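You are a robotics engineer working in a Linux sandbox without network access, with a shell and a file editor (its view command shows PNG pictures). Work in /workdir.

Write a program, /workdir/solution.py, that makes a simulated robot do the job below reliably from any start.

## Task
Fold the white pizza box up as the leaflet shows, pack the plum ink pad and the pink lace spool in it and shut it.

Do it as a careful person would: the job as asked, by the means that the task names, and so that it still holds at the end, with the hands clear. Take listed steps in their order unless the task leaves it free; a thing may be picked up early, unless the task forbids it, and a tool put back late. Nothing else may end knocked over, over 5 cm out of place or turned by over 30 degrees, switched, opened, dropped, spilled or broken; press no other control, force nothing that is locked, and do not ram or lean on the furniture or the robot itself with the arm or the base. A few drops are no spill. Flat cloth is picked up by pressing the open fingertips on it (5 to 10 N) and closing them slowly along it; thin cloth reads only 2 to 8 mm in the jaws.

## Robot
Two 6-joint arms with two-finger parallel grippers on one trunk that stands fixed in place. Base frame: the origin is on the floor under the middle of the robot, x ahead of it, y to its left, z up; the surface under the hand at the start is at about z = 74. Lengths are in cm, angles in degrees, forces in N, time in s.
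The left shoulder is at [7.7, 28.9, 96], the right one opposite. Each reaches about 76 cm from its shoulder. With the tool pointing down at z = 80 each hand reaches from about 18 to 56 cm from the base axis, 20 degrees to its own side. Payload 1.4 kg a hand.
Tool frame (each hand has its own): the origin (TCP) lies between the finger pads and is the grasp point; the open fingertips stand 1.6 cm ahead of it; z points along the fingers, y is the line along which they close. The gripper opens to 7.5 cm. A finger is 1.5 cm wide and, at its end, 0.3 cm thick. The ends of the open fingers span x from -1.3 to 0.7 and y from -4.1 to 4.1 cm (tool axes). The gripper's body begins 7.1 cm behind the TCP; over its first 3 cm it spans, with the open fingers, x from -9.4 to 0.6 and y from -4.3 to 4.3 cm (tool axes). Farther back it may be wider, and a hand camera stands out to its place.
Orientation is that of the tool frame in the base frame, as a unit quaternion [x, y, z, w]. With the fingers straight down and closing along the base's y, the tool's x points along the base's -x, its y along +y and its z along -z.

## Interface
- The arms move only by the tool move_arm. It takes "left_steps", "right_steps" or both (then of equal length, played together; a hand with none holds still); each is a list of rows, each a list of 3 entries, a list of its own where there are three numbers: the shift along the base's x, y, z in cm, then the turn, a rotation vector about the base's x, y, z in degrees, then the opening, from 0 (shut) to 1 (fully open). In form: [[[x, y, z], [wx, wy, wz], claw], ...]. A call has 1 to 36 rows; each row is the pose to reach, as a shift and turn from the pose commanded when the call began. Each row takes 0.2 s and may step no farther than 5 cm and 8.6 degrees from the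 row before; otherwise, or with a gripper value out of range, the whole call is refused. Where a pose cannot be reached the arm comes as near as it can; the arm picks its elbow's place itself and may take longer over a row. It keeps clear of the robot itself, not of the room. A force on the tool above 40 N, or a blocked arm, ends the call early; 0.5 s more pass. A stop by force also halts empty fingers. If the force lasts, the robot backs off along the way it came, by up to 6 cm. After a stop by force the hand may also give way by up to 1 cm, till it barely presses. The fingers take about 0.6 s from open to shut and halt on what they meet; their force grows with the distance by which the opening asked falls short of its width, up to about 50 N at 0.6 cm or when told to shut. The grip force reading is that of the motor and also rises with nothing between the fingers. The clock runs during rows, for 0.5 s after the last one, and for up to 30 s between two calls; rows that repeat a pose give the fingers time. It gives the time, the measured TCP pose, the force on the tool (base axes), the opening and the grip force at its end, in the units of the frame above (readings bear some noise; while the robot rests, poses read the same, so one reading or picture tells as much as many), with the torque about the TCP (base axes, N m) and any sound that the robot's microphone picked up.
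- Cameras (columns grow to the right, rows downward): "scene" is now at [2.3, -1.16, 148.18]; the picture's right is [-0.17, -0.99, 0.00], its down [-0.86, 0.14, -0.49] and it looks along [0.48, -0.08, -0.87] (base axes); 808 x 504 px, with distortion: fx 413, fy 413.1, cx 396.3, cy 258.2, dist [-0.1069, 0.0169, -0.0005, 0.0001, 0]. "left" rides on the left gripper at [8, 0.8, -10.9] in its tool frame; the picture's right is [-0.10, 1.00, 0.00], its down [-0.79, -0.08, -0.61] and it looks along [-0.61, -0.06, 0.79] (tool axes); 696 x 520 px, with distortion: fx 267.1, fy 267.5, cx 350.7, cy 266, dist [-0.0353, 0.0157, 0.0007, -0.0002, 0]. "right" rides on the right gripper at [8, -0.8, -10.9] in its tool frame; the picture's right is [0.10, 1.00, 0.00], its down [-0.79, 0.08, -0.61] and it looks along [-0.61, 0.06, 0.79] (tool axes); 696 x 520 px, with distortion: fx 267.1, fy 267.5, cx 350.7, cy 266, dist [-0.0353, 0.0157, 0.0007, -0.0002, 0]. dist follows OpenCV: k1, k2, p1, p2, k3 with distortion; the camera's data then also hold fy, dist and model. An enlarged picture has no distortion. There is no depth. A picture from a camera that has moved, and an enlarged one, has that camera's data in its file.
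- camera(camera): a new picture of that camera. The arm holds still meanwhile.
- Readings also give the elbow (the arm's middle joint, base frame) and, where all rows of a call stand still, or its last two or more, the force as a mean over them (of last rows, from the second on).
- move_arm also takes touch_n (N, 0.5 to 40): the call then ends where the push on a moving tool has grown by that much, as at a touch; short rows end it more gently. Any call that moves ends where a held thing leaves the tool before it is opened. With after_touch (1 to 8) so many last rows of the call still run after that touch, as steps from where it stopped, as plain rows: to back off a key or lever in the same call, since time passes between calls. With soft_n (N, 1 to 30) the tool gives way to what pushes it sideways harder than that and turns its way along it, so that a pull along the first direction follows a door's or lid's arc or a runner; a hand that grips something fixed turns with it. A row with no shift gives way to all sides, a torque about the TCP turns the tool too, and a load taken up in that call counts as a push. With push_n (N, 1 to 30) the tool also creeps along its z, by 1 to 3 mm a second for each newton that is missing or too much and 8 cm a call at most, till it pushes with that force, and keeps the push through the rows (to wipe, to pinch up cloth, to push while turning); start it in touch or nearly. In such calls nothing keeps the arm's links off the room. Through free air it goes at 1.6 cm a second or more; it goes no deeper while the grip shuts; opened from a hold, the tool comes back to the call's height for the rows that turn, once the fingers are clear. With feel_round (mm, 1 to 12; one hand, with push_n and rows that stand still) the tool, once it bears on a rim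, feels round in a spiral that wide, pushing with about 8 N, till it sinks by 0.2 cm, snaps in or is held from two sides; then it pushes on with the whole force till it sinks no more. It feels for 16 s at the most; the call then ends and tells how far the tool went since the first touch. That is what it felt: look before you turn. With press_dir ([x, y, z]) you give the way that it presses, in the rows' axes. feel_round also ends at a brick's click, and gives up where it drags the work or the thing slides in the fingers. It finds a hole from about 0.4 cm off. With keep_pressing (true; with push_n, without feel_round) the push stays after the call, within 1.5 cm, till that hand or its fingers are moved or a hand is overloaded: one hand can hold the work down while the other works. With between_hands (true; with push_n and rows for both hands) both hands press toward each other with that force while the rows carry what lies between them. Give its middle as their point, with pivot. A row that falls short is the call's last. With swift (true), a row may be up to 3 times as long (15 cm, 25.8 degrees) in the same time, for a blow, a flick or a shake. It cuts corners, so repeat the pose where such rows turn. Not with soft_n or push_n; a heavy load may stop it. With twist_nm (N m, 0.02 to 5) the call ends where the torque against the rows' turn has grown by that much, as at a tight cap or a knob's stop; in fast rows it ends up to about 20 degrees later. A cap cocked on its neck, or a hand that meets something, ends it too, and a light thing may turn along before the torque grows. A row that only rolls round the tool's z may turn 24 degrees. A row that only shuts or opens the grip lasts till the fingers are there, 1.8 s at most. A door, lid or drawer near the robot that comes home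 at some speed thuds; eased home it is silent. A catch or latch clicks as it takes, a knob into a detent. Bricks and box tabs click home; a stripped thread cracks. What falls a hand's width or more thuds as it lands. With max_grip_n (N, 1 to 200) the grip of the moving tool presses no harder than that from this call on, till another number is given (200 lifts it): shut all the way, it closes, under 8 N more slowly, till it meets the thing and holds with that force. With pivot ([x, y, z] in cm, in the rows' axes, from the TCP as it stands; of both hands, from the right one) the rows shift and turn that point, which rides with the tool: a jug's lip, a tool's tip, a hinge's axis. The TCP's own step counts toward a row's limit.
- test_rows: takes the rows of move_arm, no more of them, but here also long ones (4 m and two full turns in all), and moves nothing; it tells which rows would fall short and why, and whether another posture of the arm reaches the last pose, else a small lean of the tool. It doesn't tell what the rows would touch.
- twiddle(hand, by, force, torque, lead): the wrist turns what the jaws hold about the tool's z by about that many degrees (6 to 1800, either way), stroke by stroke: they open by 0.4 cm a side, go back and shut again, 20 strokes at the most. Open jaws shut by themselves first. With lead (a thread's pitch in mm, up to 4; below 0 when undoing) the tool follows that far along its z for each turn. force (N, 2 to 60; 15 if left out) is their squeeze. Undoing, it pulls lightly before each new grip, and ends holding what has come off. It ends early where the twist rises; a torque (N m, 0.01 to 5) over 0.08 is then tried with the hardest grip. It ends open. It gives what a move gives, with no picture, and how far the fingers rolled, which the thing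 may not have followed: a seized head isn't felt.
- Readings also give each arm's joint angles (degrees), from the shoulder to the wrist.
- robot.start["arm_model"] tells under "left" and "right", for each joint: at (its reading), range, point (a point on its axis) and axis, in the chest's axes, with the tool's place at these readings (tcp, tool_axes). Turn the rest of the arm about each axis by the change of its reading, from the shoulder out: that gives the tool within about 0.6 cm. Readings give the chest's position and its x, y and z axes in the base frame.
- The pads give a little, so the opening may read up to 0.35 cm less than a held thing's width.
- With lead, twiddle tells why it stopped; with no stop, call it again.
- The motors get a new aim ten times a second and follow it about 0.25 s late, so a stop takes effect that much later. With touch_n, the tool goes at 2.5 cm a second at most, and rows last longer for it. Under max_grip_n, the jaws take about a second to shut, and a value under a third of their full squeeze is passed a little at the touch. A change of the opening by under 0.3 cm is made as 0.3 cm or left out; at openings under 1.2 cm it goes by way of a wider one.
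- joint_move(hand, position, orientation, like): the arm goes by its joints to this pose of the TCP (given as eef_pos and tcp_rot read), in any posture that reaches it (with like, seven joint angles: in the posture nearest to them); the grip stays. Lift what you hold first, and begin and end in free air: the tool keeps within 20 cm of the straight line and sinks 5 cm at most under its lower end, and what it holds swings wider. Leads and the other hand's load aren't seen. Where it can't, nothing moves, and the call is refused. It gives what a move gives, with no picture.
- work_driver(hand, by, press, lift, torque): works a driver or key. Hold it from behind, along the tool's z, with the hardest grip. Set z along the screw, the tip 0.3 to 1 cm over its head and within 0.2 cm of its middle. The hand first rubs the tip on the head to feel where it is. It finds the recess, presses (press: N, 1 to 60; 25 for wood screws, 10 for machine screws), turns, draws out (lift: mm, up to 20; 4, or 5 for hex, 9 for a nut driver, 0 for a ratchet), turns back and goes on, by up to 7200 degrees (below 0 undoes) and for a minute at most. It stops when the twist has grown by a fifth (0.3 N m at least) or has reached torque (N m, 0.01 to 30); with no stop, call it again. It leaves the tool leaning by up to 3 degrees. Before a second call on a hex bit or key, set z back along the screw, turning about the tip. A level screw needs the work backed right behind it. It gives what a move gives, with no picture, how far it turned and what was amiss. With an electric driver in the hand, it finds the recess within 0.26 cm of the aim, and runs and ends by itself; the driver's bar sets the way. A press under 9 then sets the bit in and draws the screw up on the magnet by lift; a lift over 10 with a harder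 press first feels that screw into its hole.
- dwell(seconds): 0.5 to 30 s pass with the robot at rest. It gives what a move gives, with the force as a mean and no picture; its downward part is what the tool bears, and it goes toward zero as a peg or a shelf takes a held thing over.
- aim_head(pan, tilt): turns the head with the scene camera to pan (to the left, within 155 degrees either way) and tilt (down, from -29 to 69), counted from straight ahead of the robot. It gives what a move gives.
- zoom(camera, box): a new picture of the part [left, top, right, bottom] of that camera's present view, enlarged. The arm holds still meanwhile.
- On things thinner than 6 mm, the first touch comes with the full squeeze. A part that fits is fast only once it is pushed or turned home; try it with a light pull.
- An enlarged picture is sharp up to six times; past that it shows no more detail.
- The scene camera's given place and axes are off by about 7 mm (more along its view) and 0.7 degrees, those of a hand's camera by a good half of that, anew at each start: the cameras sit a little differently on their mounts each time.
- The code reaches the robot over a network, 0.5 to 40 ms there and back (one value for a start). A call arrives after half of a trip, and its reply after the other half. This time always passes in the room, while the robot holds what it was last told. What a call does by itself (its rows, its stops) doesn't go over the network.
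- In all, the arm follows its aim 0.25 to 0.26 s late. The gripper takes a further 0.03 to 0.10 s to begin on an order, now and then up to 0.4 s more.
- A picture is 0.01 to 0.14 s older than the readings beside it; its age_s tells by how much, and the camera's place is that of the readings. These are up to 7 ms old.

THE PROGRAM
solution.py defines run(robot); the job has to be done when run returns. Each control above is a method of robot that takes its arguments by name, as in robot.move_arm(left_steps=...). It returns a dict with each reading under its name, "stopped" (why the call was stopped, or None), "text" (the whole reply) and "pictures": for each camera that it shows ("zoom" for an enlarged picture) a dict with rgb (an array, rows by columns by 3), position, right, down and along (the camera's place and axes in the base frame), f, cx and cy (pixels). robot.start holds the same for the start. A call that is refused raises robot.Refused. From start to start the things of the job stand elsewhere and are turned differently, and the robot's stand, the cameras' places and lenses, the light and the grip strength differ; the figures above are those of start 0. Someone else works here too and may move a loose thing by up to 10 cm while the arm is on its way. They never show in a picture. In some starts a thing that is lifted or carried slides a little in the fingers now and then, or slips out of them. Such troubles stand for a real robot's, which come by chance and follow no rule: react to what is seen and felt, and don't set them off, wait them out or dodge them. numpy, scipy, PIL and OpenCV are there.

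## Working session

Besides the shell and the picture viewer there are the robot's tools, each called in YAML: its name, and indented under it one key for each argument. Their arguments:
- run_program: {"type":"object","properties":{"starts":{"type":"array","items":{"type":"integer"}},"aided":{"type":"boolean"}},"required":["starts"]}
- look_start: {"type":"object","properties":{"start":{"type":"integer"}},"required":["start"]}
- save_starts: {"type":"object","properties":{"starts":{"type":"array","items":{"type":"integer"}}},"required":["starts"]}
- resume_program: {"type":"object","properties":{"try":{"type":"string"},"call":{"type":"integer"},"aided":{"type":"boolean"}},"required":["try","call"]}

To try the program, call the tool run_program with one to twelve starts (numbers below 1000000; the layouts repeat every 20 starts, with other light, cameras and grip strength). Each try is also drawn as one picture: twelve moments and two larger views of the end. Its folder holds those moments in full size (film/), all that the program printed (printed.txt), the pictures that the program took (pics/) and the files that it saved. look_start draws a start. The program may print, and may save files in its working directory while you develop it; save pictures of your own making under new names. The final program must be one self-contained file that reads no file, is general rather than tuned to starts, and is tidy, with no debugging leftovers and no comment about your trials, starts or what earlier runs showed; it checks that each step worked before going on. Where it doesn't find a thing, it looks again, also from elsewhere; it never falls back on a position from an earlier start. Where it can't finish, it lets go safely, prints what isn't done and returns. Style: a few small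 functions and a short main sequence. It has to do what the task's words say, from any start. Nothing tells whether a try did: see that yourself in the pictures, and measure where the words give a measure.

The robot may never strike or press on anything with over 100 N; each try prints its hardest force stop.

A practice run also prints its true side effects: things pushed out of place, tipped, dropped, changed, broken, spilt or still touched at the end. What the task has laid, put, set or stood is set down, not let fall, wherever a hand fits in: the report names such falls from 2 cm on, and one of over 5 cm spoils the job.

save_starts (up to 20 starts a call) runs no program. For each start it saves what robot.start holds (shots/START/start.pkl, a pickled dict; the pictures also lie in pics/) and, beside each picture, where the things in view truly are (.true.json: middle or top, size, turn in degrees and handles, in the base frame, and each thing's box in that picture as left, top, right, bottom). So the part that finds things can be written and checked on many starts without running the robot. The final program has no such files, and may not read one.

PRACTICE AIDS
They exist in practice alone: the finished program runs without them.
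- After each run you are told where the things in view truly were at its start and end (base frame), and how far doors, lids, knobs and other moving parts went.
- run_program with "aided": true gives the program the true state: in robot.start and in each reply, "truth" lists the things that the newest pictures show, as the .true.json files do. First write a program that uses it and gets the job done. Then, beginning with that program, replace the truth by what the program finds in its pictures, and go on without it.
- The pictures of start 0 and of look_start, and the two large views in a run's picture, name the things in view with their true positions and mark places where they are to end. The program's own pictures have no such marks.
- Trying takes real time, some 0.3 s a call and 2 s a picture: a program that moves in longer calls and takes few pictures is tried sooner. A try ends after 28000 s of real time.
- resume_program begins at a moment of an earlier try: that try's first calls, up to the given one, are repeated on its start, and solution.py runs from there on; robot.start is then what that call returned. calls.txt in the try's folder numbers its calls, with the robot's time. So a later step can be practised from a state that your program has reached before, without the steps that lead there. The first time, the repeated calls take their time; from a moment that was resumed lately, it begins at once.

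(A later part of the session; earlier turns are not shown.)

```bash
cd /workdir; cat src/e_folding.py
```

```text
# ---------------------------------------------------------------- the tray

def hold_down(cell, hand, u, v, lean, force, tilt=0, azimuth=90):
    """Pins the blank to the table with the shut fingers."""
    R = attitude(azimuth * SIGN[hand], lean, tilt)
    cell.go(hand, cell.swing(hand, cell.way((u, v, 9), R)))
    cell.make_sure()
    cell.go(hand, [cell.way((u, v, 1.0), R)])
    cell.touch(hand, cell.way((u, v, CARD), R))
    cell.go(hand, [cell.way((u, v, CARD - 0.05), R, force=force)], cm=0.4)
    return [cell.way((u, v, w), R) for w in (0.2, 1.0)], [cell.way((u, v, 9), R)]


def stop_holding(cell, hand, hold):
    cell.park(OTHER[hand])
    cell.go(hand, hold[0], cm=0.5)
    cell.go(hand, hold[1])
    cell.park(hand)


def flick(cell, hand, hinge, outward, length, azimuth, lean, push, top, step):
    """Lifts a panel that lies flat by pressing a finger's pad against its cut edge and swinging it up."""
    R, finger = facing(azimuth, lean, 5, outward)

    def at(angle, out=0.1, up=0.0, push=0.0, down=0.0):
        c, n = cs(angle)
        bending = np.interp(angle, (0, 13, 40), (0, 29, 41)) / length if push else 0
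        point = hinge + (length + out) * (c * outward + n * UP) + up * UP
        return cell.way(point, R, 6, finger, -push * outward + ((bending - push * n) / c - down) * UP)

    cell.go(hand, cell.swing(hand, at(0, -0.8, 8)) + [at(0, -0.8, 1)])
    cell.touch(hand, at(0, -0.8, CARD))
    cell.go(hand, [at(0, -0.8, 0.8), at(0, 0.9, 0.8), at(0, 0.8, 0.2), at(0, 0.7, down=4)], cm=0.6)
    cell.go(hand, [at(0, push=newton, down=4) for newton in np.linspace(1, push, 7)], cm=1)
    cell.go(hand, [at(angle, push=push * (1 + angle / 100)) for angle in np.arange(0, top + 1, step)], cm=2)
    cell.go(hand, [at(top, 0, push=push / 2), at(top, 0), at(top - 15, 2.5, 1), at(top - 15, 2.5, 7)], cm=2)


def lift_side(cell, s, attempt):
    hand = "left" if s > 0 else "right"
    hold = hold_down(cell, OTHER[hand], -6.5 * s, 0, 38, (6 * s, 0, -19), tilt=10)
    flick(cell, hand, (8.65 * s, 0.3 * SIGN[hand], 0), s * X, 4.8, 90 * SIGN[hand], 38, 13 + 2 * attempt, 44, 4)
    stop_holding(cell, OTHER[hand], hold)
    cell.look(**{SIDE[s]: 20})


def raise_side(cell, s, attempt):
    """Pushes a lifted side over, well beyond upright, so that it springs back to upright."""
    hand, start, top = "left" if s > 0 else "right", cell.angles[SIDE[s]], 149 + 2 * attempt
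    R, finger = facing(90 * SIGN[hand], 38, 0, s * X)

    def at(angle, out=0.0, up=0.0, push=0.0):
        c, n = cs(angle)
        edge = np.array([4.8 * c + 0.14 * n + 0.55, max(4.8 * n - 0.85, 0.15)])
        face = np.array([3.8 * c + 0.14 * n + 0.25, 0.14 + 3.8 * n - 0.14 * c])
        u, w = edge + np.interp(angle, (80, 110), (0, 1)) * (face - edge)
        direction = -s * X if angle < 90 else -s * n * X + c * UP
        point = (s * (8.65 + u + out), 0.3 * SIGN[hand], w + up)
        return cell.way(point, R, np.interp(angle, (30, 100), (0, OPEN)), -finger, push * direction)

    def needed(angle):
        return min(np.interp(angle, (45, 70, 135, 150), (10.5, 6.5, 6.5, 10)), 3 + (angle - start) * (0.5 if start < 35 else 0.12))

    hold = hold_down(cell, OTHER[hand], -6.5 if s > 0 else 2.5, 0 if s > 0 else 1, 38, (6 * s, 0, -19), tilt=10 if s > 0 else 6)
    cell.go(hand, cell.swing(hand, at(start, 1.0, 7)) + [at(start, 1.0, 2.5)])
    cell.go(hand, [at(start, 1.0), at(start, push=3)], cm=1.2)
    cell.go(hand, [at(angle, push=needed(angle)) for angle in [*np.arange(start + 10, top, 10), top]], cm=1)
    cell.wait(8)
    cell.go(hand, [at(angle) for angle in np.linspace(top - 12, 82, 5)] + [at(82, 0.8), at(82, 0.8, 6)], cm=1.5)
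    stop_holding(cell, OTHER[hand], hold)
    cell.look(**{SIDE[s]: 89, ear_name(s, "left"): -20, ear_name(s, "right"): -20})


def ear_name(s, hand):
    return f"{SIDE[s]} {'front' if hand == 'left' else 'back'} ear"


def fold_ear(cell, s, hand, attempt):
    """Grips an ear from above and twists it in."""
    t, wall, now = SIGN[hand], cell.angles[SIDE[s]], cell.angles[ear_name(s, hand)]
    start, top = max(now, 0 if s > 0 else 22), 144 + 5 * attempt

    def at(angle, opening=0.0, up=0.0, loose=0.0):
        along, across = (np.array([-s * n, t * c, 0]) for c, n in (cs(angle), cs(angle + 90)))
        azimuth = math.degrees(math.atan2(along[1], along[0]))
        R, out = (attitude(azimuth, 20), 4.7) if s > 0 else (attitude(azimuth + 180), 3.0)
        crease = np.array([s * (8.65 + 2.3 * cs(91 + loose * (wall - 91))[0]), t * 7.58, 2.4 + up])
        return cell.way(crease + out * along + loose * 3 * cs(now - start)[1] * across, R, opening)

    hold = hold_down(cell, OTHER[hand], 0, -15.5 * t, 30, (0, 0, -8))
    cell.go(hand, cell.swing(hand, at(start, 7, 6, 1)) + [at(start, 7, 0, 1)])
    cell.go(hand, [at(start, 7 * share, 0, share) for share in (0.8, 0.6, 0.4, 0.2, 0, 0, 0, 0)], max_grip_n=20)
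    cell.go(hand, [at(angle) for angle in np.linspace(start, top, 19)], deg=8)
    cell.wait(6)
    cell.go(hand, [at(angle) for angle in np.linspace(top, 88, 8)] + [at(88, 2.5)] * 4 + [at(88, 2.5, 6)], deg=8)
    stop_holding(cell, OTHER[hand], hold)
    cell.look(SIDE[s], **{ear_name(s, hand): 84})


def before_front(cell, v, w, opening, tilt, side, force=(0, 0), u=-1, lean=17):
    """The left hand across the front wall, with its outer (1) or inner (-1) fingertip at v, w."""
    R, outer = facing(180, lean, tilt, Y)
    return cell.way((u, v, w), R, opening, side * outer, (0, *force))


def outside_front(panel, v, **angles):
    """Where (v, w) a point on the underside of the flat front gets to."""
    R, t = folded(angles)[panel]
    return (R @ (0, v, -CARD / 2) + t)[1:]


def lift_front(cell, attempt):
    hold = hold_down(cell, "right", 0, -4.5, 38, (0, 4, -16))
    flick(cell, "left", (0, 12.72, 0), Y, 5.23, 180, 25, 12 + attempt, 44 + 4 * attempt, 4)
    stop_holding(cell, "right", hold)
    cell.look(top=15)


def raise_front(cell, attempt):
    """Slides a finger under the lifted front, stands the wall up and bends its top over the ears."""
    def at(v, w, tilt=62, force=(0, 0)):
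        return before_front(cell, v, w, 5.5, tilt, 1, force, lean=12)

    def pushing(front, top, inner, force):
        return at(*outside_front("inner", 14.1, front=front, top=top, inner=inner), np.interp(front, (20, 80), (62, 45)), force)

    def rising(front):
        moment = np.interp(front, (0, 13, 40, 90), (0, 27, 38, 44))
        return pushing(front, 10, 25, moment / 6.2 * np.array(cs(front + np.interp(front, (20, 90), (100, 125)))))

    hold = hold_down(cell, "right", -0.5, -1, 36, (0, 5, -17), -24, 140)
    cell.go("left", cell.swing("left", at(20.5, 8)) + [at(20.5, 1.7)])
    cell.go("left", [at(20.5, 0.2), at(14.1, 0.2, force=(-1, 0))], cm=1)
    cell.go("left", [rising(front) for front in np.linspace(4, 90, 16)], cm=1)
    cell.go("left", [pushing(90, top, 30, force) for top, force in zip(range(15, 76, 15), ((-8, -6), (-8, -9), (-6, -11), (-5, -11), (-4, -11)))], cm=0.4)
    cell.wait(4)
    cell.go("left", [pushing(88, 50, 25, (-4, -2)), pushing(70, 40, 20, (-1, 0)), pushing(40, 35, 20, (0, 0)), at(13.5, 6, 45), at(17, 11, 45)], cm=1.2)
    stop_holding(cell, "right", hold)
    cell.angles.update(top=35, inner=25)
    cell.look(front=45)


def roll_front(cell, attempt):
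    """One finger holds the front wall upright, the palm presses its top flat and the other finger clicks the inner wall home."""
    def at(v, w, opening, tilt, force=(0, 0), u=-4.5, part=HEEL):
        R, outer = facing(180, -25, tilt, Y)
        return cell.way((u, v, w), R, opening, outer, (0, *force), part)

    def rising(front, out=0.0, push=0.0):
        return at(*outside_front("front", 11.9, front=front) + out * np.array(cs(35)), OPEN, 56, push * np.array(cs(front + 100)))

    def pressing(w, opening, down):
        return [at(8.04, w, opening, 0, (-7, -down), 6.3, PALM)] * 3

    hold = hold_down(cell, "right", -1.5, -3.5, 36, (0, 4, -15), -24, 140)
    cell.go("left", cell.swing("left", rising(35, 9)) + [rising(35, 1)])
    cell.go("left", [rising(35 + 55 * share, push=9 * share) for share in np.linspace(0, 1, 7)], cm=1)
    cell.go("left", [at(8.04, 4.2, opening, 56, (-8, -1)) for opening in (7, 6, 5, 4, 3.6, 3.6, 3.6)], max_grip_n=200)
    folding = ((4.2, 3.6, 35, 2), (4.2, 3.6, 15, 4), (4.0, 3.7, 0, 6), (3.3, 3.6, 0, 7), (2.7, 3.3, 0, 8), (2.2, 3.0, 0, 8))
    cell.go("left", [at(8.04, w, opening, tilt, (-7, -down)) for w, opening, tilt, down in folding for _ in range(2)], cm=0.8, deg=5)
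    for stop in ((5.4, 3, 12), (5.2, 2.7, 17), (5.05, 2.4, 21 + 2 * attempt), (5.2, 2.4, 7), (5.25, 1.8, 5), (5.25, 1.3, 4), (5.25, 0.9, 4), (5.25, 0.55, 4)):
        cell.go("left", pressing(*stop), cm=0.6)
    cell.go("left", [at(8.4, *stop) for stop in ((2.1, 2, 0), (2.2, 3.5, 3), (2.4, 5, 6), (2.8, 6, 10), (4.5, 6, 20), (7, 6, 25), (12, 6, 25))], cm=1.5)
    stop_holding(cell, "right", hold)
    cell.look(front=90, top=80, inner=100, far=89, near=89)


def drag(cell, place):
    """Slides the blank over the table under two fingertips, which trail behind the wrists."""
    start = place_of(cell.box)
    u = np.clip(39 - (start[0] + place[0]) / 2, -3.5, 3.5)
    spots = {"left": (u, 5.5), "right": (u, -15.5)}

    def spot(hand, place):
        return np.array([*place[:2], 0]) + turn(place[2] * UP) @ (*spots[hand], 0)

    def at(hand, share, w, pull=0.0, push=0.0):
        shift = spot(hand, place) - spot(hand, start)
        ahead = shift / max(np.linalg.norm(shift), 1.0)
        R = turn(13 * np.cross(UP, ahead)) @ attitude(115 * SIGN[hand], 16)
        return way_in(WORLD, spot(hand, start + share * (place - start)) + w * UP, R, force=pull * ahead - push * UP)

    cell.move({hand: cell.swing(hand, at(hand, 0, 9)) for hand in HANDS})
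    cell.make_sure()
    cell.move({hand: [at(hand, 0, 1)] for hand in HANDS})
    for hand in HANDS:
        cell.touch(hand, at(hand, 0, CARD))
    cell.move({hand: [at(hand, share, CARD, 5, 9) for share in np.linspace(0, 1, 11)] + [at(hand, 1, CARD, 5, 9), at(hand, 1, CARD, 0, 4)]
               for hand in HANDS}, cm=1.2)
    cell.move({hand: [at(hand, 1, w) for w in (1, 9)] for hand in HANDS})
    cell.park(*HANDS)
    cell.box = box_at(*place)
    cell.look()


# ---------------------------------------------------------------- the lid

def on_front(cell, opening=0.0, w=1.3, box=None):
    return way_in(box or cell.box, (-1, 7.56, w), attitude(180, 10), opening)


def pinch_front(cell):
    """The left hand takes the tray by its front wall."""
    if not cell.pinching:
        cell.go("left", cell.swing("left", on_front(cell, 4, 10)))
        cell.make_sure()
        cell.go("left", [on_front(cell, 4)] + [on_front(cell)] * 5, max_grip_n=200)
        cell.pinching = True
    cell.go("left", [on_front(cell)])


def release_front(cell):
    if cell.pinching:
        cell.go("left", [on_front(cell, 3)] * 3 + [on_front(cell, 3, 10)])
        cell.pinching = False
        cell.park("left")
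        cell.look()


def carry(cell, place):
    pinch_front(cell)
    cell.go("left", [on_front(cell, box=box_at(*stop)) for stop in np.linspace(place_of(cell.box), place, 6)[1:]], cm=1.5, deg=4)
    cell.box = box_at(*place)
    cell.look("back", "lid")


def behind(cell, v, w, tilt, opening=0.0, force=(0, 0), side=1):
    """The right hand lying flat behind the box, with its lower fingertip at v, w."""
    R, lower = facing(180, 12, tilt, -Y)
    return cell.way((0, v, w), R, opening, side * lower, (0, *force))


def outside_lid(back, lid, r, out):
    """The point (v, w) that lies r along the lid and out beyond its middle layer, and the lid's normal."""
    (cb, nb), (c, n) = cs(back), cs(back + lid)
    return np.array([-7.9 - 4.8 * cb - r * c - out * n, 0.14 + 4.8 * nb + r * n - out * c]), np.array([n, c])


def raise_back(cell, attempt):
    """Tips the tray forward to get the right hand under the lid, and pushes the back wall upright."""
    def tipped(angle):
        R, edge = turn(-angle * X), np.array([0, 8.04, 0])
        return on_front(cell, box=(cell.box[0] + cell.box[1] @ (edge - R @ edge), cell.box[1] @ R))

    def on_lid(back, lid, r, tilt=72, out=0.0, push=0.0, slide=0.0):
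        point, normal = outside_lid(back, lid, r, 0.3 + out)
        return behind(cell, *point, tilt, force=push * normal + slide * normal[::-1] * [-1, 1])

    pinch_front(cell)
    cell.go("left", [tipped(angle) for angle in (5, 10, 15)], deg=3)
    cell.go("right", cell.swing("right", behind(cell, -38, 14, 65)) + [behind(cell, -36, 6.5, 72), behind(cell, -27.5, 6.5, 72)])
    cell.move({"left": [tipped(angle) for angle in (12, 8, 4, 0)], "right": [on_lid(12, 12, 16), on_lid(15, 15, 16)]}, cm=1.5, deg=3)
    cell.go("right", [on_lid(25, 20, 16, push=1.5), on_lid(35, 25, 16, push=1.5)], cm=2)
    cell.go("right", [on_lid(back, 25, r, push=30 / (r + 4.5), slide=-1) for back, r in ((45, 10), (50, 7), (55, 4))], cm=2)
    cell.go("right", [on_lid(back, 25, 3.5, 65, push=4.5) for back in (64, 73, 82, 91)], cm=1)
    cell.wait(7)
    cell.go("right", [on_lid(back, 20, 3.5, 70) for back in (80, 65, 50)]
            + [on_lid(45, 20, 3.5, 70, 3), behind(cell, -32, 9, 65), cell.way((0, -34, 20), attitude(200, 20))], cm=2)
    cell.park("right")
    cell.look(back=43, lid=3)


def astride(cell, panel, angles, point, heading, flip, opening):
    """Fingers on both faces of a panel; the point and the fingers' heading are those on the flat blank."""
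    R, t = folded({**cell.angles, **angles})[panel]
    along = np.array([*cs(heading), 0])
    return cell.way(R @ (*point, 0) + t, R @ np.column_stack([np.cross(flip * UP, along), flip * UP, along]), opening)


def fold_wing(cell, s, attempt):
    """Grips a wing from the lid's end and twists it in."""
    wing, back, lid = SIDE[s] + " wing", cell.angles["back"], cell.angles["lid"]
    start, top, r, heading = max(15, cell.angles[wing]), 152, 2.8, 90 + 15 * s
    rest = 0.66 * (top - 14)

    def at(angle, opening=0.0, out=0.0, loose=0.0, share=1.0):
        now = {"lid": lid + share * (60 - back - lid), wing: angle}
        way = astride(cell, wing, now, (s * (8.2 + r), -24.2) - out * np.array(cs(heading)), heading, s, opening)
        slack = r * (cs(angle)[1] - cs(cell.angles[wing])[1])
        return way._replace(p=way.p - loose * slack * cell.box[1] @ folded(cell.angles)["lid"][0][:, 2])

    pinch_front(cell)
    cell.go("right", cell.swing("right", at(start, 7, 4.5, 1, 0)) + [at(start, 7, 0, 1, 0)])
    cell.go("right", [at(start, 7 * share, 0, share, 0) for share in (1, 0.75, 0.5, 0.25, 0, 0, 0)], max_grip_n=200)
    cell.go("right", [at(start + share * (top - start), share=share) for share in np.linspace(0, 1, 20)], deg=8)
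    cell.wait(7)
    cell.go("right", [at(angle) for angle in np.linspace(top, rest, 9)] + [at(rest, 2.5)] * 4 + [at(rest, 2.5, 5.5)], deg=8)
    cell.park("right")
    cell.look("back", "lid", **{wing: 90})


def fold_flap(cell, attempt):
    """Bends the flap just so far that it stays springy: it holds the lid shut by pressing on the front wall."""
    start, top = np.array([cell.angles[name] for name in ("back", "lid", "flap")]), 105 + 5 * attempt
    bent, rest = np.array([40, 0, top]), np.array([start[0], 5, 0.66 * (top - 14)])

    def at(angles, opening=0.0, out=0.0):
        return astride(cell, "flap", dict(zip(("back", "lid", "flap"), angles)), (1, -29.1 - out), 58, 1, opening)

    pinch_front(cell)
    cell.go("right", cell.swing("right", at(start, 6, 4.5)) + [at(start, 6)] + [at(start)] * 5, max_grip_n=200)
    cell.go("right", [at(angles) for angles in np.linspace(start, bent, 19)], cm=2)
    cell.wait(7)
    cell.go("right", [at(angles) for angles in np.linspace(bent, rest, 9)] + [at(rest, 4)] * 4 + [at(rest, 4, 5)], cm=2)
    cell.park("right")
    cell.look("back", "lid", flap=60)


def shut(cell, attempt):
    """The right hand swings back wall and lid over; the left backs the tray, then tucks the flap in."""
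    def backing(push=0.0, v=8.04, w=4.3, opening=1.0):
        return before_front(cell, v, w, opening, 65, 1, (-push, 0), 0, 12)

    def lifting(back, lid, r, push=0.0, out=0.0):
        return behind(cell, *(outside_lid(back, lid, r, 0.4 + out)[0] - OPEN * np.array(cs(72))), 72, OPEN, (push, -push / 2))

    def swinging(lid, push, down):
        c, n = cs(lid)
        tilt = math.degrees(math.acos(-(0.14 - 0.14 * c + 1.14 * n) / OPEN)) - lid
        return behind(cell, -8.04, 3.8, tilt, OPEN, (push, -down))

    def tucking(lid, flap, out=0.0, push=0.0):
        R, t = folded({"back": 90, "lid": lid, "flap": flap})["flap"]
        _, v, w = R @ (0, -30.3, -0.45) + t
        return before_front(cell, v + out, w, 0, 65, 0, (-push, 0), 0, 12)

    release_front(cell)
    back, lid, flap = (cell.angles[name] for name in ("back", "lid", "flap"))
    cell.go("left", cell.swing("left", before_front(cell, 12, 9, 1, 40, 1, u=0, lean=12)))
    cell.make_sure()
    cell.go("right", cell.swing("right", behind(cell, -34, 12, 60, OPEN)))
    cell.move({"left": [backing(v=10, w=3.5), backing(v=8.2)],
               "right": [behind(cell, -32, 5, 72, OPEN), behind(cell, -24, 2.8, 72, OPEN), lifting(back, lid, 9, out=0.3)]}, cm=2)
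    path = ((50, 2, 8.7, 0.5), (58, 4, 8.4, 1), (66, 6, 8.1, 1.5), (74, 8, 7.8, 2), (82, 10, 7.5, 2), (90, 13, 7.1, 2.5), (90, 22, 6.6, 2.5))
    cell.move({"left": [backing(stop[3]) for stop in path], "right": [lifting(*stop) for stop in path]})
    cell.go("right", [swinging(angle, 3, 2.5) for angle in (28, 34, 40, 44, 48, 52, 56, 60, 65)], cm=0.5, deg=4)
    cell.move({"left": [backing(2), backing(), backing(v=9, opening=0), backing(v=11, w=6, opening=0), tucking(65, flap, 3.5), tucking(65, flap, 1)],
               "right": [swinging(65, 2, 3), swinging(65, 0, 3)]}, cm=1.2)
    shares = np.linspace(0, 1, 7)
    cell.move({"left": [tucking(65, flap + (100 - flap) * share, push=4 * share) for share in shares],
               "right": [swinging(65, 4 * share, 2) for share in shares]})
    lids = (68, 71, 74, 77, 80)
    cell.move({"left": [tucking(angle, 100 - (angle - 65) / 4, push=4) for angle in lids], "right": [swinging(angle, 4, 4) for angle in lids]})
    cell.move({"left": [tucking(80, 96, push=2), tucking(80, 96), tucking(80, 95, 0.5), tucking(80, 95, 3), before_front(cell, 14, 12, 1, 40, 1)],
               "right": [swinging(80, 1, 5), swinging(80, -1, 6), swinging(80, 0, 6)]}, cm=1.5)
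    cell.go("right", [swinging(angle, 1, down) for angle, down in ((83, 7), (86, 8), (89, 10), (92, 12), (92, 14))], cm=0.5, deg=4)
    cell.wait(8)
    cell.go("right", [behind(cell, -8.2, 3.8, 8, OPEN, (0, -8)), behind(cell, -8.5, 4.2, 8, OPEN), behind(cell, -9.3, 5, 8, OPEN),
                      behind(cell, -22, 16, 30, OPEN)], cm=1)
    cell.park(*HANDS)
    cell.wait(5)
    cell.angles["flap"] = 88
    cell.look(back=88, lid=92)
```

```bash
cd /workdir; cat src/f_packing.py src/g_main.py
```

```text
# ---------------------------------------------------------------- the items

SPOTS = {PAD.name: (2.6, 1.9), SPOOL.name: (-2.6, -4.3)}
GRIP_HEIGHT = 0.4


def in_tray(cell, place):
    return abs((np.array([*place[:2], TABLE]) - cell.box[0]) @ cell.box[1]).max() < 7


def hand_view(cell, hand):
    cam = Camera(cell.call("camera", camera=hand)["pictures"][hand])
    return cell.model[hand].camera(cam, cell.read(hand))


def locate(cell, item):
    """Looks for an item on its side of the table, then all over it, then from the hands."""
    def area(*sides):
        return cell.picture(np.array([(x, y, TABLE) for x in (22, 62) for y in sides]))

    s = SIGN[item.hand]
    for view in (lambda: area(12 * s, 52 * s), lambda: area(-22, 22), lambda: hand_view(cell, item.hand),
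                 lambda: area(-12 * s, -52 * s), lambda: hand_view(cell, OTHER[item.hand])):
        place = find_item(view(), item)
        if place is not None:
            cell.items[item.name] = (item, place)
            return place
    raise Stopped(f"the {item.name} is not in sight")


def over_item(cell, item, place, w, opening):
    """The hand upright over an item's middle, its fingertips w above the table."""
    def margin(way):
        q = joints(item.hand, *cell.model[item.hand].order(way))
        return min(np.minimum(q - LIMITS[:, 0], LIMITS[:, 1] - q).min(), 12)

    turns = (0, 180) if item is PAD else (0, 30, 60)
    azimuths = [(place[2] + 90) % 180 - 90 + 90 * SIGN[item.hand] if item is PAD else 90 * SIGN[item.hand]]
    options = [attitude(azimuths[0] + SIGN[item.hand] * more, 0, tilt) for tilt in (0, 5, -5, 10, -10) for more in turns]
    R = max(options, key=lambda R: margin(way_in(WORLD, (*place[:2], 1), R)))
    return way_in(WORLD, np.array([*place[:2], w]) + 0.9 * R[:, 0], R, opening)


def pick(cell, item):
    hand, place = item.hand, locate(cell, item)
    for _ in range(4):
        cell.go(hand, cell.swing(hand, over_item(cell, item, place, 8, OPEN)))
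        cell.go(hand, [over_item(cell, item, place, 4.5, OPEN)] * 2)
        before, place = place, find_item(hand_view(cell, hand), item, place)
        if place is None:
            raise Stopped(f"the {item.name} is gone")
        if math.dist(place[:2], before[:2]) < 1.5:
            break
    cell.go(hand, [over_item(cell, item, place, w, OPEN) for w in (3, GRIP_HEIGHT, GRIP_HEIGHT)], cm=1)
    cell.go(hand, [over_item(cell, item, place, GRIP_HEIGHT, 0)] * 7, max_grip_n=14)
    check_grip(cell, item)
    del cell.items[item.name]
    return place


def check_grip(cell, item):
    if abs(cell.width(item.hand) - item.width) > 0.8:
        raise Stopped(f"the {item.name} is not in the fingers")


def low_route(cell, stops):
    """Points (x, y, height) along these stops, just high enough to clear the box and the other item."""
    points = np.vstack([np.linspace(a, b, int(math.dist(a, b) / 1.5) + 2) for a, b in zip(stops, stops[1:])])
    tops = np.vstack([rim_of(cell.box, cell.angles), *([*place[:2], TABLE + item.height] for item, place in cell.items.values())])
    near = np.linalg.norm(points[:, None] - tops[:, :2], axis=2) < 6.5
    return np.column_stack([points, np.where(near, tops[:, 2] - TABLE, 0).max(1) + 1.3])


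def bring(cell, item, start, stops, end, level):
    """Carries the item that is held from start by the stops to end, and sets it down there."""
    hand, first, last = item.hand, over_item(cell, item, start, GRIP_HEIGHT, 0), over_item(cell, item, end, GRIP_HEIGHT + level, 0)
    route = low_route(cell, [start[:2], *stops, end[:2]])
    turns = np.linspace(joints(hand, first.p, first.R)[5], joints(hand, last.p, last.R)[5], len(route))
    ways = []
    for (x, y, w), share, roll in zip(route, np.linspace(0, 1, len(route)), turns):
        q = joints(hand, first.p + (x - start[0], y - start[1], 0), first.R)
        R = links(hand, np.r_[q[:5], roll]).R if share < 1 else last.R
        ways.append(way_in(WORLD, np.array([x, y, w + GRIP_HEIGHT]) + 0.9 * R[:, 0], R))
    cell.go(hand, ways, cm=2)
    check_grip(cell, item)
    cell.go(hand, [last._replace(p=last.p + 0.8 * UP)], cm=1.5)
    check_grip(cell, item)
    cell.go(hand, [last._replace(force=-3 * UP)] * 2, cm=0.4)
    cell.go(hand, [last._replace(opening=item.width + 1.3)] * 4 + [last._replace(p=last.p + 9 * UP, opening=item.width + 1.3)], cm=1.5)
    cell.park(hand)


def put_aside(cell, item):
    """Moves an item that lies where the blank is to be folded to a bare spot beside that."""
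    start, s = pick(cell, item), SIGN[item.hand]
    x, y = GRID[..., 0], GRID[..., 1]
    merit = np.minimum(cell.bare, 6) - 0.03 * abs(x - start[0]) - abs(s * y - 35) / 4 - 9 * ((x > 52) | (x < cell.table_edge + 4) | (x < 28))
    end = np.array([*GRID[np.unravel_index(merit.argmax(), merit.shape)][:2], 0])
    bring(cell, item, start, [], end, 0)


def pack(cell, item):
    def on_table(u, v):
        return (cell.box[0] + cell.box[1] @ (u, v, 0))[:2]

    start = pick(cell, item)
    stops = [on_table(-15.5, v) for v in (-24, -6)] if ((start[:2] - cell.box[0][:2]) @ cell.box[1][:2, 1]) < -15 else []
    bring(cell, item, start, stops, np.array([*on_table(*SPOTS[item.name]), place_of(cell.box)[2]]), CARD)


# ---------------------------------------------------------------- the job

Step = namedtuple("Step", "what act limits")


def tray_steps():
    for s in (-1, 1):
        yield Step(f"lift the {SIDE[s]} side", partial(lift_side, s=s), {SIDE[s]: (9, 125)})
    for s, side in SIDE.items():
        yield Step(f"stand the {side} side up", partial(raise_side, s=s), {side: (85, 105)})
    for hand in HANDS:
        for s in SIDE:
            yield Step(f"fold the {ear_name(s, hand)} in", partial(fold_ear, s=s, hand=hand), {ear_name(s, hand): (74, 110)})
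    yield Step("lift the front", lift_front, {"front+top": (8, 250)})
    yield Step("raise the front wall", raise_front, {"front": (22, 125)})
    yield Step("lock the inner wall", roll_front, {"front": (84, 96), "top+inner": (165, 195)})


def lid_steps():
    yield Step("raise the back wall", raise_back, {"back": (30, 100)})
    for s in (-1, 1):
        yield Step(f"fold the {SIDE[s]} wing in", partial(fold_wing, s=s), {SIDE[s] + " wing": (83, 110)})
    yield Step("fold the flap in", fold_flap, {"flap": (50, 100)})


def withdraw(cell):
    """Lets go of whatever the hands hold and takes them away, the right one first."""
    cell.pinching = False
    for hand in HANDS[::-1]:
        p, R = cell.model[hand].tool(joints(hand, *cell.read(hand)))
        here = Way(p + 0.2 * UP, R, cell.width(hand), TIP, np.zeros(3))
        loose = here._replace(opening=min(here.opening + 2, OPEN))
        back = loose._replace(p=p - 7 * R[:, 2] + UP)
        if p[2] < TABLE + 20:
            with suppress(Stopped):
                cell.go(hand, [here, loose, loose, loose, back, back._replace(p=np.r_[back.p[:2], max(back.p[2], TABLE + 14)])], cm=2)
        with suppress(Stopped):
            cell.park(hand)


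def is_done(cell, step):
    return all(low <= sum(cell.angles[name] for name in names.split("+")) <= high for names, (low, high) in step.limits.items())


def achieve(cell, step, shift):
    """Brings the box to where the arms have room for a step, and does it till it is seen to be done."""
    for attempt in range(4):
        if is_done(cell, step):
            return
        act = partial(step.act, attempt=attempt)
        try:
            for _ in range(3):
                place = Rehearsal(cell, act).best_place()
                if abs(place - place_of(cell.box)).max() < 0.1:
                    break
                shift(cell, place)
            act(cell)
        except Stopped:
            withdraw(cell)
            with suppress(Stopped):
                cell.look(*"+".join(step.limits).split("+"))
    if not is_done(cell, step):
        raise Unfinished(step.what)


def persist(cell, what, attempt):
    """Repeats an attempt till it says that it has worked."""
    for _ in range(5):
        try:
            if attempt():
                return
        except Stopped:
            withdraw(cell)
    raise Unfinished(what)


def clear_away(cell, item):
    if SIGN[item.hand] * locate(cell, item)[1] > item.keep_off:
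        return True
    put_aside(cell, item)
    return False


def stow(cell, item):
    cell.look()
    if in_tray(cell, locate(cell, item)):
        return True
    pack(cell, item)
    return False


def prepare(cell):
    persist(cell, "find the flat box", partial(survey, cell))
    for hand in HANDS:
        persist(cell, f"measure the {hand} arm", partial(calibrate, cell, hand))
    for item in (PAD, SPOOL):
        persist(cell, f"move the {item.name} out of the way", partial(clear_away, cell, item))


def do_job(cell):
    for step in tray_steps():
        achieve(cell, step, drag)
    for step in lid_steps():
        achieve(cell, step, carry)
    release_front(cell)
    for item in (PAD, SPOOL):
        persist(cell, f"pack the {item.name}", partial(stow, cell, item))
    achieve(cell, Step("shut the lid", shut, {"back": (80, 100), "lid": (84, 110)}), carry)


def run(robot):
    cell = Cell(robot)
    try:
        prepare(cell)
        do_job(cell)
    except Unfinished as step:
        withdraw(cell)
        print(f"Not done: {step}, and what comes after it.")
```

```bash
cd /workdir; cat src/b_seeing.py src/d_survey.py
```

```text
# ---------------------------------------------------------------- seeing

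class Camera:
    """A picture, with the place and the lens that it was taken through."""

    def __init__(self, picture):
        self.image = cv2.GaussianBlur(picture["rgb"].astype(np.float32), (0, 0), 0.8) + 1
        self.p = np.array(picture["position"], float)
        left, _, right = np.linalg.svd(np.column_stack([picture[axis] for axis in ("right", "down", "along")]))
        self.R = left @ right
        self.f = np.array([picture["f"], picture.get("fy", picture["f"])], float)
        self.c = np.array([picture["cx"], picture["cy"]], float)
        self.dist = np.array(picture.get("dist", np.zeros(5)), float)

    def at(self, p, R):
        other = copy.copy(self)
        other.p, other.R = p, R
        return other

    def nudged(self, x, centre):
        R = turn(x[3:])
        return self.at(centre + R @ (self.p - centre) + x[:3], R @ self.R)

    def pixels(self, points):
        d = (np.asarray(points) - self.p) @ self.R
        xy = d[..., :2] / np.maximum(d[..., 2:], 0.1)
        r2 = np.minimum((xy**2).sum(-1, keepdims=True), 4.0)
        k1, k2, p1, p2 = self.dist[:4]
        skew = 2 * xy[..., :1] * xy[..., 1:] * [p1, p2] + (r2 + 2 * xy**2) * [p2, p1]
        return self.c + self.f * (xy * (1 + k1 * r2 + k2 * r2**2) + skew)

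    def on_level(self, pixels, z):
        K = np.array([[self.f[0], 0, self.c[0]], [0, self.f[1], self.c[1]], [0, 0, 1]])
        xy = cv2.undistortPoints(np.array(pixels, float).reshape(-1, 1, 2), K, self.dist).reshape(-1, 2)
        rays = np.column_stack([xy, np.ones(len(xy))]) @ self.R.T
        return self.p + rays * ((z - self.p[2]) / rays[:, 2:])

    def whiteness(self):
        return 2 * self.image[..., 2] / (self.image[..., 0] + self.image[..., 1])

    def dark(self, share):
        brightness = self.image.max(2)
        return (brightness < share * np.percentile(brightness[::4, ::4], 90)).astype(np.uint8)

    def from_above(self, image):
        """The image laid on the table, in the cells of GRID."""
        return cv2.remap(image, self.pixels(GRID).astype(np.float32), None, cv2.INTER_LINEAR)


CELL = 0.5
GRID = np.dstack([*np.meshgrid(np.arange(10, 90, CELL), np.arange(-65, 65, CELL), indexing="ij"), np.full((160, 260), TABLE)])


def sample(image, pixels):
    return map_coordinates(image, [pixels[..., 1], pixels[..., 0]], order=1, cval=np.nan)


def fill(canvas, polygons, value):
    for polygon in np.clip(polygons, -2000, 4000):
        cv2.fillPoly(canvas, [np.round(16 * polygon).astype(np.int32)], value, shift=4)
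    return canvas


def climb(score, x, directions, steps):
    """Pattern search for the greatest score."""
    best = score(x)
    for step in steps:
        for _ in range(10):
            before = best
            for direction in directions:
                for trial in (x + step * direction, x - step * direction):
                    value = score(trial)
                    if value > best:
                        x, best = trial, value
                        break
            if best == before:
                break
    return x, best


def cut_edges(length, clear):
    """The blank's cut edges in short pieces: panel number, both ends and outward normal of each."""
    outlines = [np.array(panel[3], np.float32) for panel in PANELS.values()]
    pieces = []
    for number, outline in enumerate(outlines):
        for a, b in zip(outline, np.roll(outline, -1, 0)):
            normal = unit([(b - a)[1], (a - b)[0]])
            stops = np.linspace(a, b, int(np.linalg.norm(b - a) / length) + 1)
            for start, end in zip(stops, stops[1:]):
                beyond = [tuple(map(float, (start + end) / 2 + d * normal)) for d in clear]
                if all(cv2.pointPolygonTest(other, point, False) < 0 for other in outlines for point in beyond):
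                    pieces.append((number, [[*start, 0], [*end, 0]], [*normal, 0]))
    return [np.array(column) for column in zip(*pieces)]


CUT_PANEL, CUT_ENDS, CUT_NORMAL = cut_edges(0.9, (0.1, 0.35))
_, RIM_ENDS, RIM_NORMAL = cut_edges(0.5, (0.15, 0.5, 0.9))
FACES = np.array([[(u, v, 0) for u, v in (panel[3] + panel[3][-1:] * 12)[:12]] for panel in PANELS.values()])


def rim_of(box, angles):
    """Points along the card's cut edges."""
    R, t = (np.array(column)[CUT_PANEL] for column in zip(*folded(angles).values()))
    return ((CUT_ENDS[:, :1] @ R.transpose(0, 2, 1))[:, 0] + t) @ box[1].T + box[0]


def drawn(cam, box, angles, canvas):
    """Marks on the canvas where the camera would see the card's white faces, not its brown edges."""
    cam = cam.at(box[1].T @ (cam.p - box[0]), box[1].T @ cam.R)
    R, t = (np.array(column) for column in zip(*folded(angles).values()))
    half = CARD / 2 * R[:, None, :, 2]
    faces = FACES @ R.transpose(0, 2, 1) + t[:, None]
    fill(canvas, cam.pixels(np.vstack([faces + half, faces - half])), 1)
    ends = CUT_ENDS @ R[CUT_PANEL].transpose(0, 2, 1) + t[CUT_PANEL, None]
    middle, eye = (ends.mean(1) - t[:, None]) @ R, (cam.p - t[:, None]) @ R
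    share = middle[..., 2:] / (middle[..., 2:] - eye[..., 2:] + 1e-9)
    hit = (middle + share * (eye - middle))[..., :2]
    covered = (hit > FACES.min(1)[:, None, :2]) & (hit < FACES.max(1)[:, None, :2]) & (share > 0.003) & (share < 1)
    facing_eye = ((eye[CUT_PANEL, 0] - CUT_ENDS[:, 0]) * CUT_NORMAL).sum(1) > 0
    strips = np.hstack([ends + half[CUT_PANEL], (ends - half[CUT_PANEL])[:, ::-1]])
    shown = cam.pixels(strips[facing_eye & ~covered.all(2).any(0)])
    return cv2.fillPoly(canvas, list(np.round(16 * np.clip(shown, -2000, 4000)).astype(np.int32)), 0, shift=4)


def hidden_by_robot(cam, arms):
    mask = cv2.dilate(cv2.morphologyEx(cam.dark(0.4), cv2.MORPH_OPEN, np.ones((7, 7))), np.ones((7, 7)))
    for arm in arms:
        for point in np.vstack([np.linspace(a, b, 12) for a, b in zip(arm.points[1:4], arm.points[2:5])]):
            depth = (point - cam.p) @ cam.R[:, 2]
            if depth > 10:
                cv2.circle(mask, tuple(map(int, cam.pixels(point))), int(7.5 * cam.f[0] / depth), 1, -1)
    return mask > 0


def card_evidence(cam, hidden):
    """1 where the picture shows white card, -1 where it shows wood or a cut edge, 0 where unknown."""
    whiteness = cam.whiteness()
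    near_grey = whiteness[~hidden & (whiteness > 0.7) & (whiteness < 1.15)][::7]
    level = np.percentile(near_grey, (20, 97)).mean()
    for _ in range(4):
        wood, card = np.median(near_grey[near_grey < level]), np.percentile(near_grey[near_grey >= level], 60)
        level = wood + 0.45 * (card - wood)
    return np.where(hidden, 0, np.clip((whiteness - level) / (0.25 * (card - wood)), -1, 1)).astype(np.float32)


def flat_template(yaw, size=150):
    faces = (FACES @ turn(yaw * UP).T)[..., 1::-1]
    return fill(np.zeros((size, size), np.uint8), faces / CELL + size // 2, 1)


def find_blank(evidence):
    """The place of the flat blank in a view from above, and how well its shape fits there (up to 1)."""
    padded, found = cv2.copyMakeBorder(evidence, 75, 75, 75, 75, cv2.BORDER_CONSTANT, value=0), []
    for yaw in range(-60, 61, 3):
        inside = flat_template(yaw)
        around = cv2.dilate(inside, np.ones((9, 9))) - inside
        template = (inside / inside.sum() - around / around.sum()).astype(np.float32) / 2
        _, best, _, (column, row) = cv2.minMaxLoc(cv2.matchTemplate(padded, template, cv2.TM_CCORR)[:-1, :-1])
        found.append((best, *GRID[row, column, :2], yaw))
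    return np.array(max(found)[1:]), max(found)[0]


def fit_box(cam, evidence, backdrop, place, angles, free):
    """Shifts the box and bends its free creases till its drawing agrees best with the picture."""
    def score(x):
        mask = drawn(cam, box_at(*x[:3]), {**angles, **dict(zip(free, x[3:]))}, backdrop.copy())
        return cv2.mean(evidence, mask)[0] * cv2.countNonZero(mask)

    x = np.r_[place, [angles[name] for name in free]]
    axes, lowest = np.eye(len(x)), np.array([-60 if "ear" in name else -8 for name in free])
    shifts = [axes[0], axes[1], 4 * axes[2], 4 * axes[2] - 0.45 * axes[0]]
    bends = list(axes[3:]) + [axes[3 + i] - axes[3 + j] for i, a in enumerate(free) for j, b in enumerate(free) if PANELS[b][0] == a]
    x, _ = climb(score, x, shifts, (2, 0.7, 0.25))
    for _ in range(2):
        for bend in bends:
            trials = x + np.outer(np.arange(-120, 121, 3), bend)
            x = max([x, *(trial for trial in trials if (lowest < trial[3:]).all() and trial[3:].max() < 125)], key=score)
        x, _ = climb(score, x, shifts + [10 * bend for bend in bends], (0.3, 0.12, 0.05))
    mask = drawn(cam, box_at(*x[:3]), {**angles, **dict(zip(free, x[3:]))}, np.zeros_like(backdrop)) > 0
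    return x[:3], dict(zip(free, x[3:])), evidence[mask].sum() / (abs(evidence[mask]).sum() + 1)


def fit_flat(cam, centre, box, reaches, cm, deg):
    """Moves the camera about centre till the flat blank's rim lies on the picture's edges.

    Returns the camera, how firmly the picture holds it, and the number of rim points that fit.
    """
    points, normals = (RIM_ENDS.mean(1) + CARD * UP) @ box[1].T + box[0], RIM_NORMAL @ box[1].T
    dark = cv2.dilate(cam.dark(0.3), np.ones((5, 5))).astype(np.float32)
    x, prior = np.zeros(6), np.repeat([1 / cm, 1 / deg], 3) ** 2
    for reach in reaches:
        now = cam.nudged(x, centre)
        at = now.pixels(points)
        out = (now.pixels(points + 0.05 * np.cross(UP, normals)) - at)[:, ::-1] * [1, -1]
        out *= np.sign(((now.pixels(points + 0.05 * normals) - at) * out).sum(1))[:, None]
        out /= np.linalg.norm(out, axis=1, keepdims=True) + 1e-9
        line = at[:, None] + out[:, None] * np.arange(-reach, reach + 0.1, 0.25)[:, None]
        image, gap = (250 * cam.whiteness(), 2) if reach > 4 else (cam.image[..., 2], 1)
        step = np.nan_to_num(sample(image, line - gap * out[:, None]) - sample(image, line + gap * out[:, None]))
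        step[sample(dark, line) > 0] = 0
        ok = (step.max(1) > 10) & ((points - now.p) @ now.R[:, 2] > 0.45 * np.linalg.norm(points - now.p, axis=1))
        found = line[np.arange(len(points)), step.argmax(1)][ok]

        def miss(y):
            return ((cam.nudged(y, centre).pixels(points[ok]) - found) * out[ok]).sum(1)

        scale = max(0.5, reach / 4)
        for _ in range(4):
            r = miss(x)
            J = np.column_stack([(miss(x + 1e-3 * axis) - r) / 1e-3 for axis in np.eye(6)])
            weight = 1 / (1 + (r / scale) ** 2) / (4 * scale) ** 2
            firmness = J.T @ (J * weight[:, None])
            x = x - np.linalg.solve(firmness + np.diag(prior), J.T @ (weight * r) + prior * x)
    return cam.nudged(x, centre), firmness, int((abs(miss(x)) < 1).sum())


def finger_corners(cam, read, width):
    """The two fingertips' corners in the tool frame and in the hand camera's picture."""
    points, pixels = TIP + np.outer([-1, 1], (width / 2 + 0.12) * Y), []
    for x, y in (cam.pixels(read[0] + points @ read[1].T) - 20).astype(int):
        grey = cv2.resize(cam.image[y:y + 48, x:x + 40].mean(2), None, fx=6, fy=6, interpolation=cv2.INTER_CUBIC)
        _, labels = cv2.connectedComponents((grey < (np.percentile(grey, 3) + np.median(grey[:40])) / 2).astype(np.uint8))
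        rows, columns = np.nonzero(labels == np.bincount(labels[-1], minlength=2)[1:].argmax() + 1)
        if not len(rows):
            return None
        pixels.append([x + (columns[rows < rows.min() + 15].mean() + 0.5) / 6 - 0.5, y + rows.min() / 6 - 0.5])
    return points, np.array(pixels)


Item = namedtuple("Item", "name hand rim height width keep_off colour")
PAD = Item("plum ink pad", "left", np.array([(u * 2.4, v * 3.4, 0) for u in (-1, 1) for v in (-1, 1)]), 1.7, 5.0, 30.5,
           lambda r, g, b: (b > 1.35 * g) & (r > 1.15 * g) & (b > 0.95 * r))
SPOOL = Item("pink lace spool", "right", np.array([(*cs(a), 0) for a in range(0, 360, 20)]) * 2.7, 1.8, 5.4, 28.0,
             lambda r, g, b: (r > 1.3 * g) & (b > 0.86 * g) & (r > 1.12 * b))


def find_item(cam, item, near=None, level=TABLE):
    """The place (x, y, yaw) of an item that lies flat, from the patch of its colour; None if unseen."""
    def outline(x):
        rim = item.rim @ turn(x[2] * UP).T + [x[0], x[1], level]
        return cv2.convexHull(cam.pixels(np.vstack([rim, rim + item.height * UP])).astype(np.float32))

    def overlap(x):
        mine = outline(x)
        both = cv2.intersectConvexConvex(mine, patch)[0]
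        return both / (cv2.contourArea(mine) + cv2.contourArea(patch) - both + 1e-6)

    mask = (item.colour(*cam.image.transpose(2, 0, 1)) & (cam.image.max(2) > 30)).astype(np.uint8)
    mask = cv2.morphologyEx(cv2.morphologyEx(mask, cv2.MORPH_OPEN, np.ones((2, 2))), cv2.MORPH_CLOSE, np.ones((5, 5)))
    found = [(0.0, None)]
    for contour in cv2.findContours(mask, cv2.RETR_EXTERNAL, cv2.CHAIN_APPROX_SIMPLE)[0]:
        patch = cv2.convexHull(contour).astype(np.float32)
        x, y, _ = cam.on_level(patch.mean(0), level + item.height / 2)[0]
        if cv2.contourArea(patch) > 150 and (near is None or math.dist((x, y), near[:2]) < 14):
            start = max((np.array([x, y, yaw]) for yaw in range(-90, 90, 15)), key=overlap)
            found.append(climb(overlap, start, np.diag([1, 1, 15]), (0.5, 0.2, 0.08, 0.03))[::-1])
    fit, place = max(found, key=lambda pair: pair[0])
    return place if fit > 0.72 else None


# ---------------------------------------------------------------- getting to know the room and the arms

# Poses of the left hand for looking at the blank: x and y from its middle, height, azimuth, lean, tilt.
VIEWS = ((-6, 8, 13, 170, -5, 0), (-6, 12, 10, 150, 0, 15), (-8, 8, 8, 120, 35, -10), (0, 12, 8, 82, 35, 10), (-2, 8, 11, 82, 0, -45),
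         (-10, -8, 9, 82, 35, -20), (2, -10, 8, 82, 30, -10), (-2, -12, 10, 105, 35, 30), (0, 14, 11, 150, 20, 50), (2, 16, 11, 180, 5, 50),
         (0, 10, 8, 210, 35, 10), (0, 8, 8, 225, 20, -10), (-2, 0, 11, 225, -5, 45), (-8, -10, 8, 220, 5, 0))


def survey(cell):
    """Finds the blank and takes it as the measure of where the head's camera truly is."""
    cell.park(*HANDS)
    for pan, tilt in ((5, 63), (0, 68), (18, 56), (-18, 56)):
        cell.call("aim_head", pan=pan, tilt=tilt)
        cell.eye = Camera(cell.call("camera", camera="scene")["pictures"]["scene"])
        place, fit = find_blank(cell.eye.from_above(cell.evidence(cell.eye)))
        if fit > 0.55:
            break
    else:
        return False
    cell.box = box_at(*place)
    map_table(cell)
    cell.look()
    cam, _, _ = fit_flat(cell.picture(corners(cell.box, {})), cell.box[0], cell.box, (8, 4, 2, 2), 0.8, 0.8)
    cell.eye = cell.eye.at(cam.p, cam.R)
    cell.table_edge = corners(cell.box, {})[:, 0].min()
    map_table(cell)
    return True


def map_table(cell):
    """Maps the white things that stand beyond the blank, and where the table is bare."""
    white = cell.eye.from_above(cell.evidence(cell.eye))
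    red, green, _ = cell.eye.from_above(cell.eye.image).transpose(2, 0, 1) + 1
    outline = (FACES @ cell.box[1].T + cell.box[0] - GRID[0, 0])[..., 1::-1] / CELL
    blank = cv2.dilate(fill(np.zeros(white.shape, np.uint8), outline, 1), np.ones((5, 5))) > 0
    redness = red / green
    beyond = (GRID[..., 0] > cell.box[0][0] + 8) & ~blank & (white > 0) & (redness < np.median(redness[blank]) + 0.07)
    cell.obstacles = cv2.morphologyEx(cv2.morphologyEx(beyond.astype(np.uint8), cv2.MORPH_CLOSE, np.ones((3, 3))), cv2.MORPH_OPEN, np.ones((17, 17)))
    cell.distances = CELL * (cv2.distanceTransform(1 - cell.obstacles, cv2.DIST_L2, 5) - cv2.distanceTransform(cell.obstacles, cv2.DIST_L2, 5))
    wood = (white < 0) & (redness < np.median(redness[white < 0]) + 0.08)
    cell.bare = CELL * cv2.distanceTransform(cv2.medianBlur((wood | blank).astype(np.uint8), 3), cv2.DIST_L2, 5)


def sight_of_blank(cell, hand, cam, read, reaches):
    """What a picture from the hand tells of its camera's true place; None if the blank's rim is not found."""
    model, q = cell.model[hand], joints(hand, *read)
    centre = model.tool(q)[0]
    seen, firmness, hits = fit_flat(model.camera(cam, read), centre, cell.box, reaches, reaches[0] / 12, reaches[0] / 6)
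    spread = np.linalg.inv(firmness + 1e-3 * np.eye(6)) + np.diag(np.repeat([0.08, 0.12], 3) ** 2)
    return (cam, read, q, seen, centre, np.linalg.cholesky(np.linalg.inv(spread)).T) if hits > 40 else None


def calibrate(cell, hand):
    """Learns how far the arm's readings are off by looking at the flat blank from several sides."""
    model, s = cell.model[hand], SIGN[hand]
    middle = np.array([np.clip(cell.box[0][0], 37, 44), cell.box[0][1] / 2 - 3 + 3 * (s > 0), 0])
    pictures, fingertips, sights = [], [], []
    for x, y, w, azimuth, lean, tilt in VIEWS:
        way = way_in(WORLD, middle + (x, s * y, w), attitude(s * azimuth, lean, s * tilt), OPEN)
        with suppress(Stopped):
            cell.go(hand, cell.swing(hand, way) + [way] * 2, cm=4.5, deg=8.4)
        cam, read = Camera(cell.call("camera", camera=hand)["pictures"][hand]), cell.read(hand)
        pictures.append((cam, read))
        tips = finger_corners(cam, read, cell.width(hand))
        fingertips += [(cam, read, *tips)] if tips else []
        sights += filter(None, [sight_of_blank(cell, hand, cam, read, (50, 30, 16, 8, 4, 2)[min(2 * len(sights), 2):])])
        model.learn(fingertips, sights)
    cell.park(hand)
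    sights = list(filter(None, (sight_of_blank(cell, hand, cam, read, (8, 4, 2)) for cam, read in pictures)))
    misfit = model.learn(fingertips, sights)
    return cell.look() < 0.3 and len(sights) > len(VIEWS) // 2 and np.median(abs(misfit)) < 1.5
```

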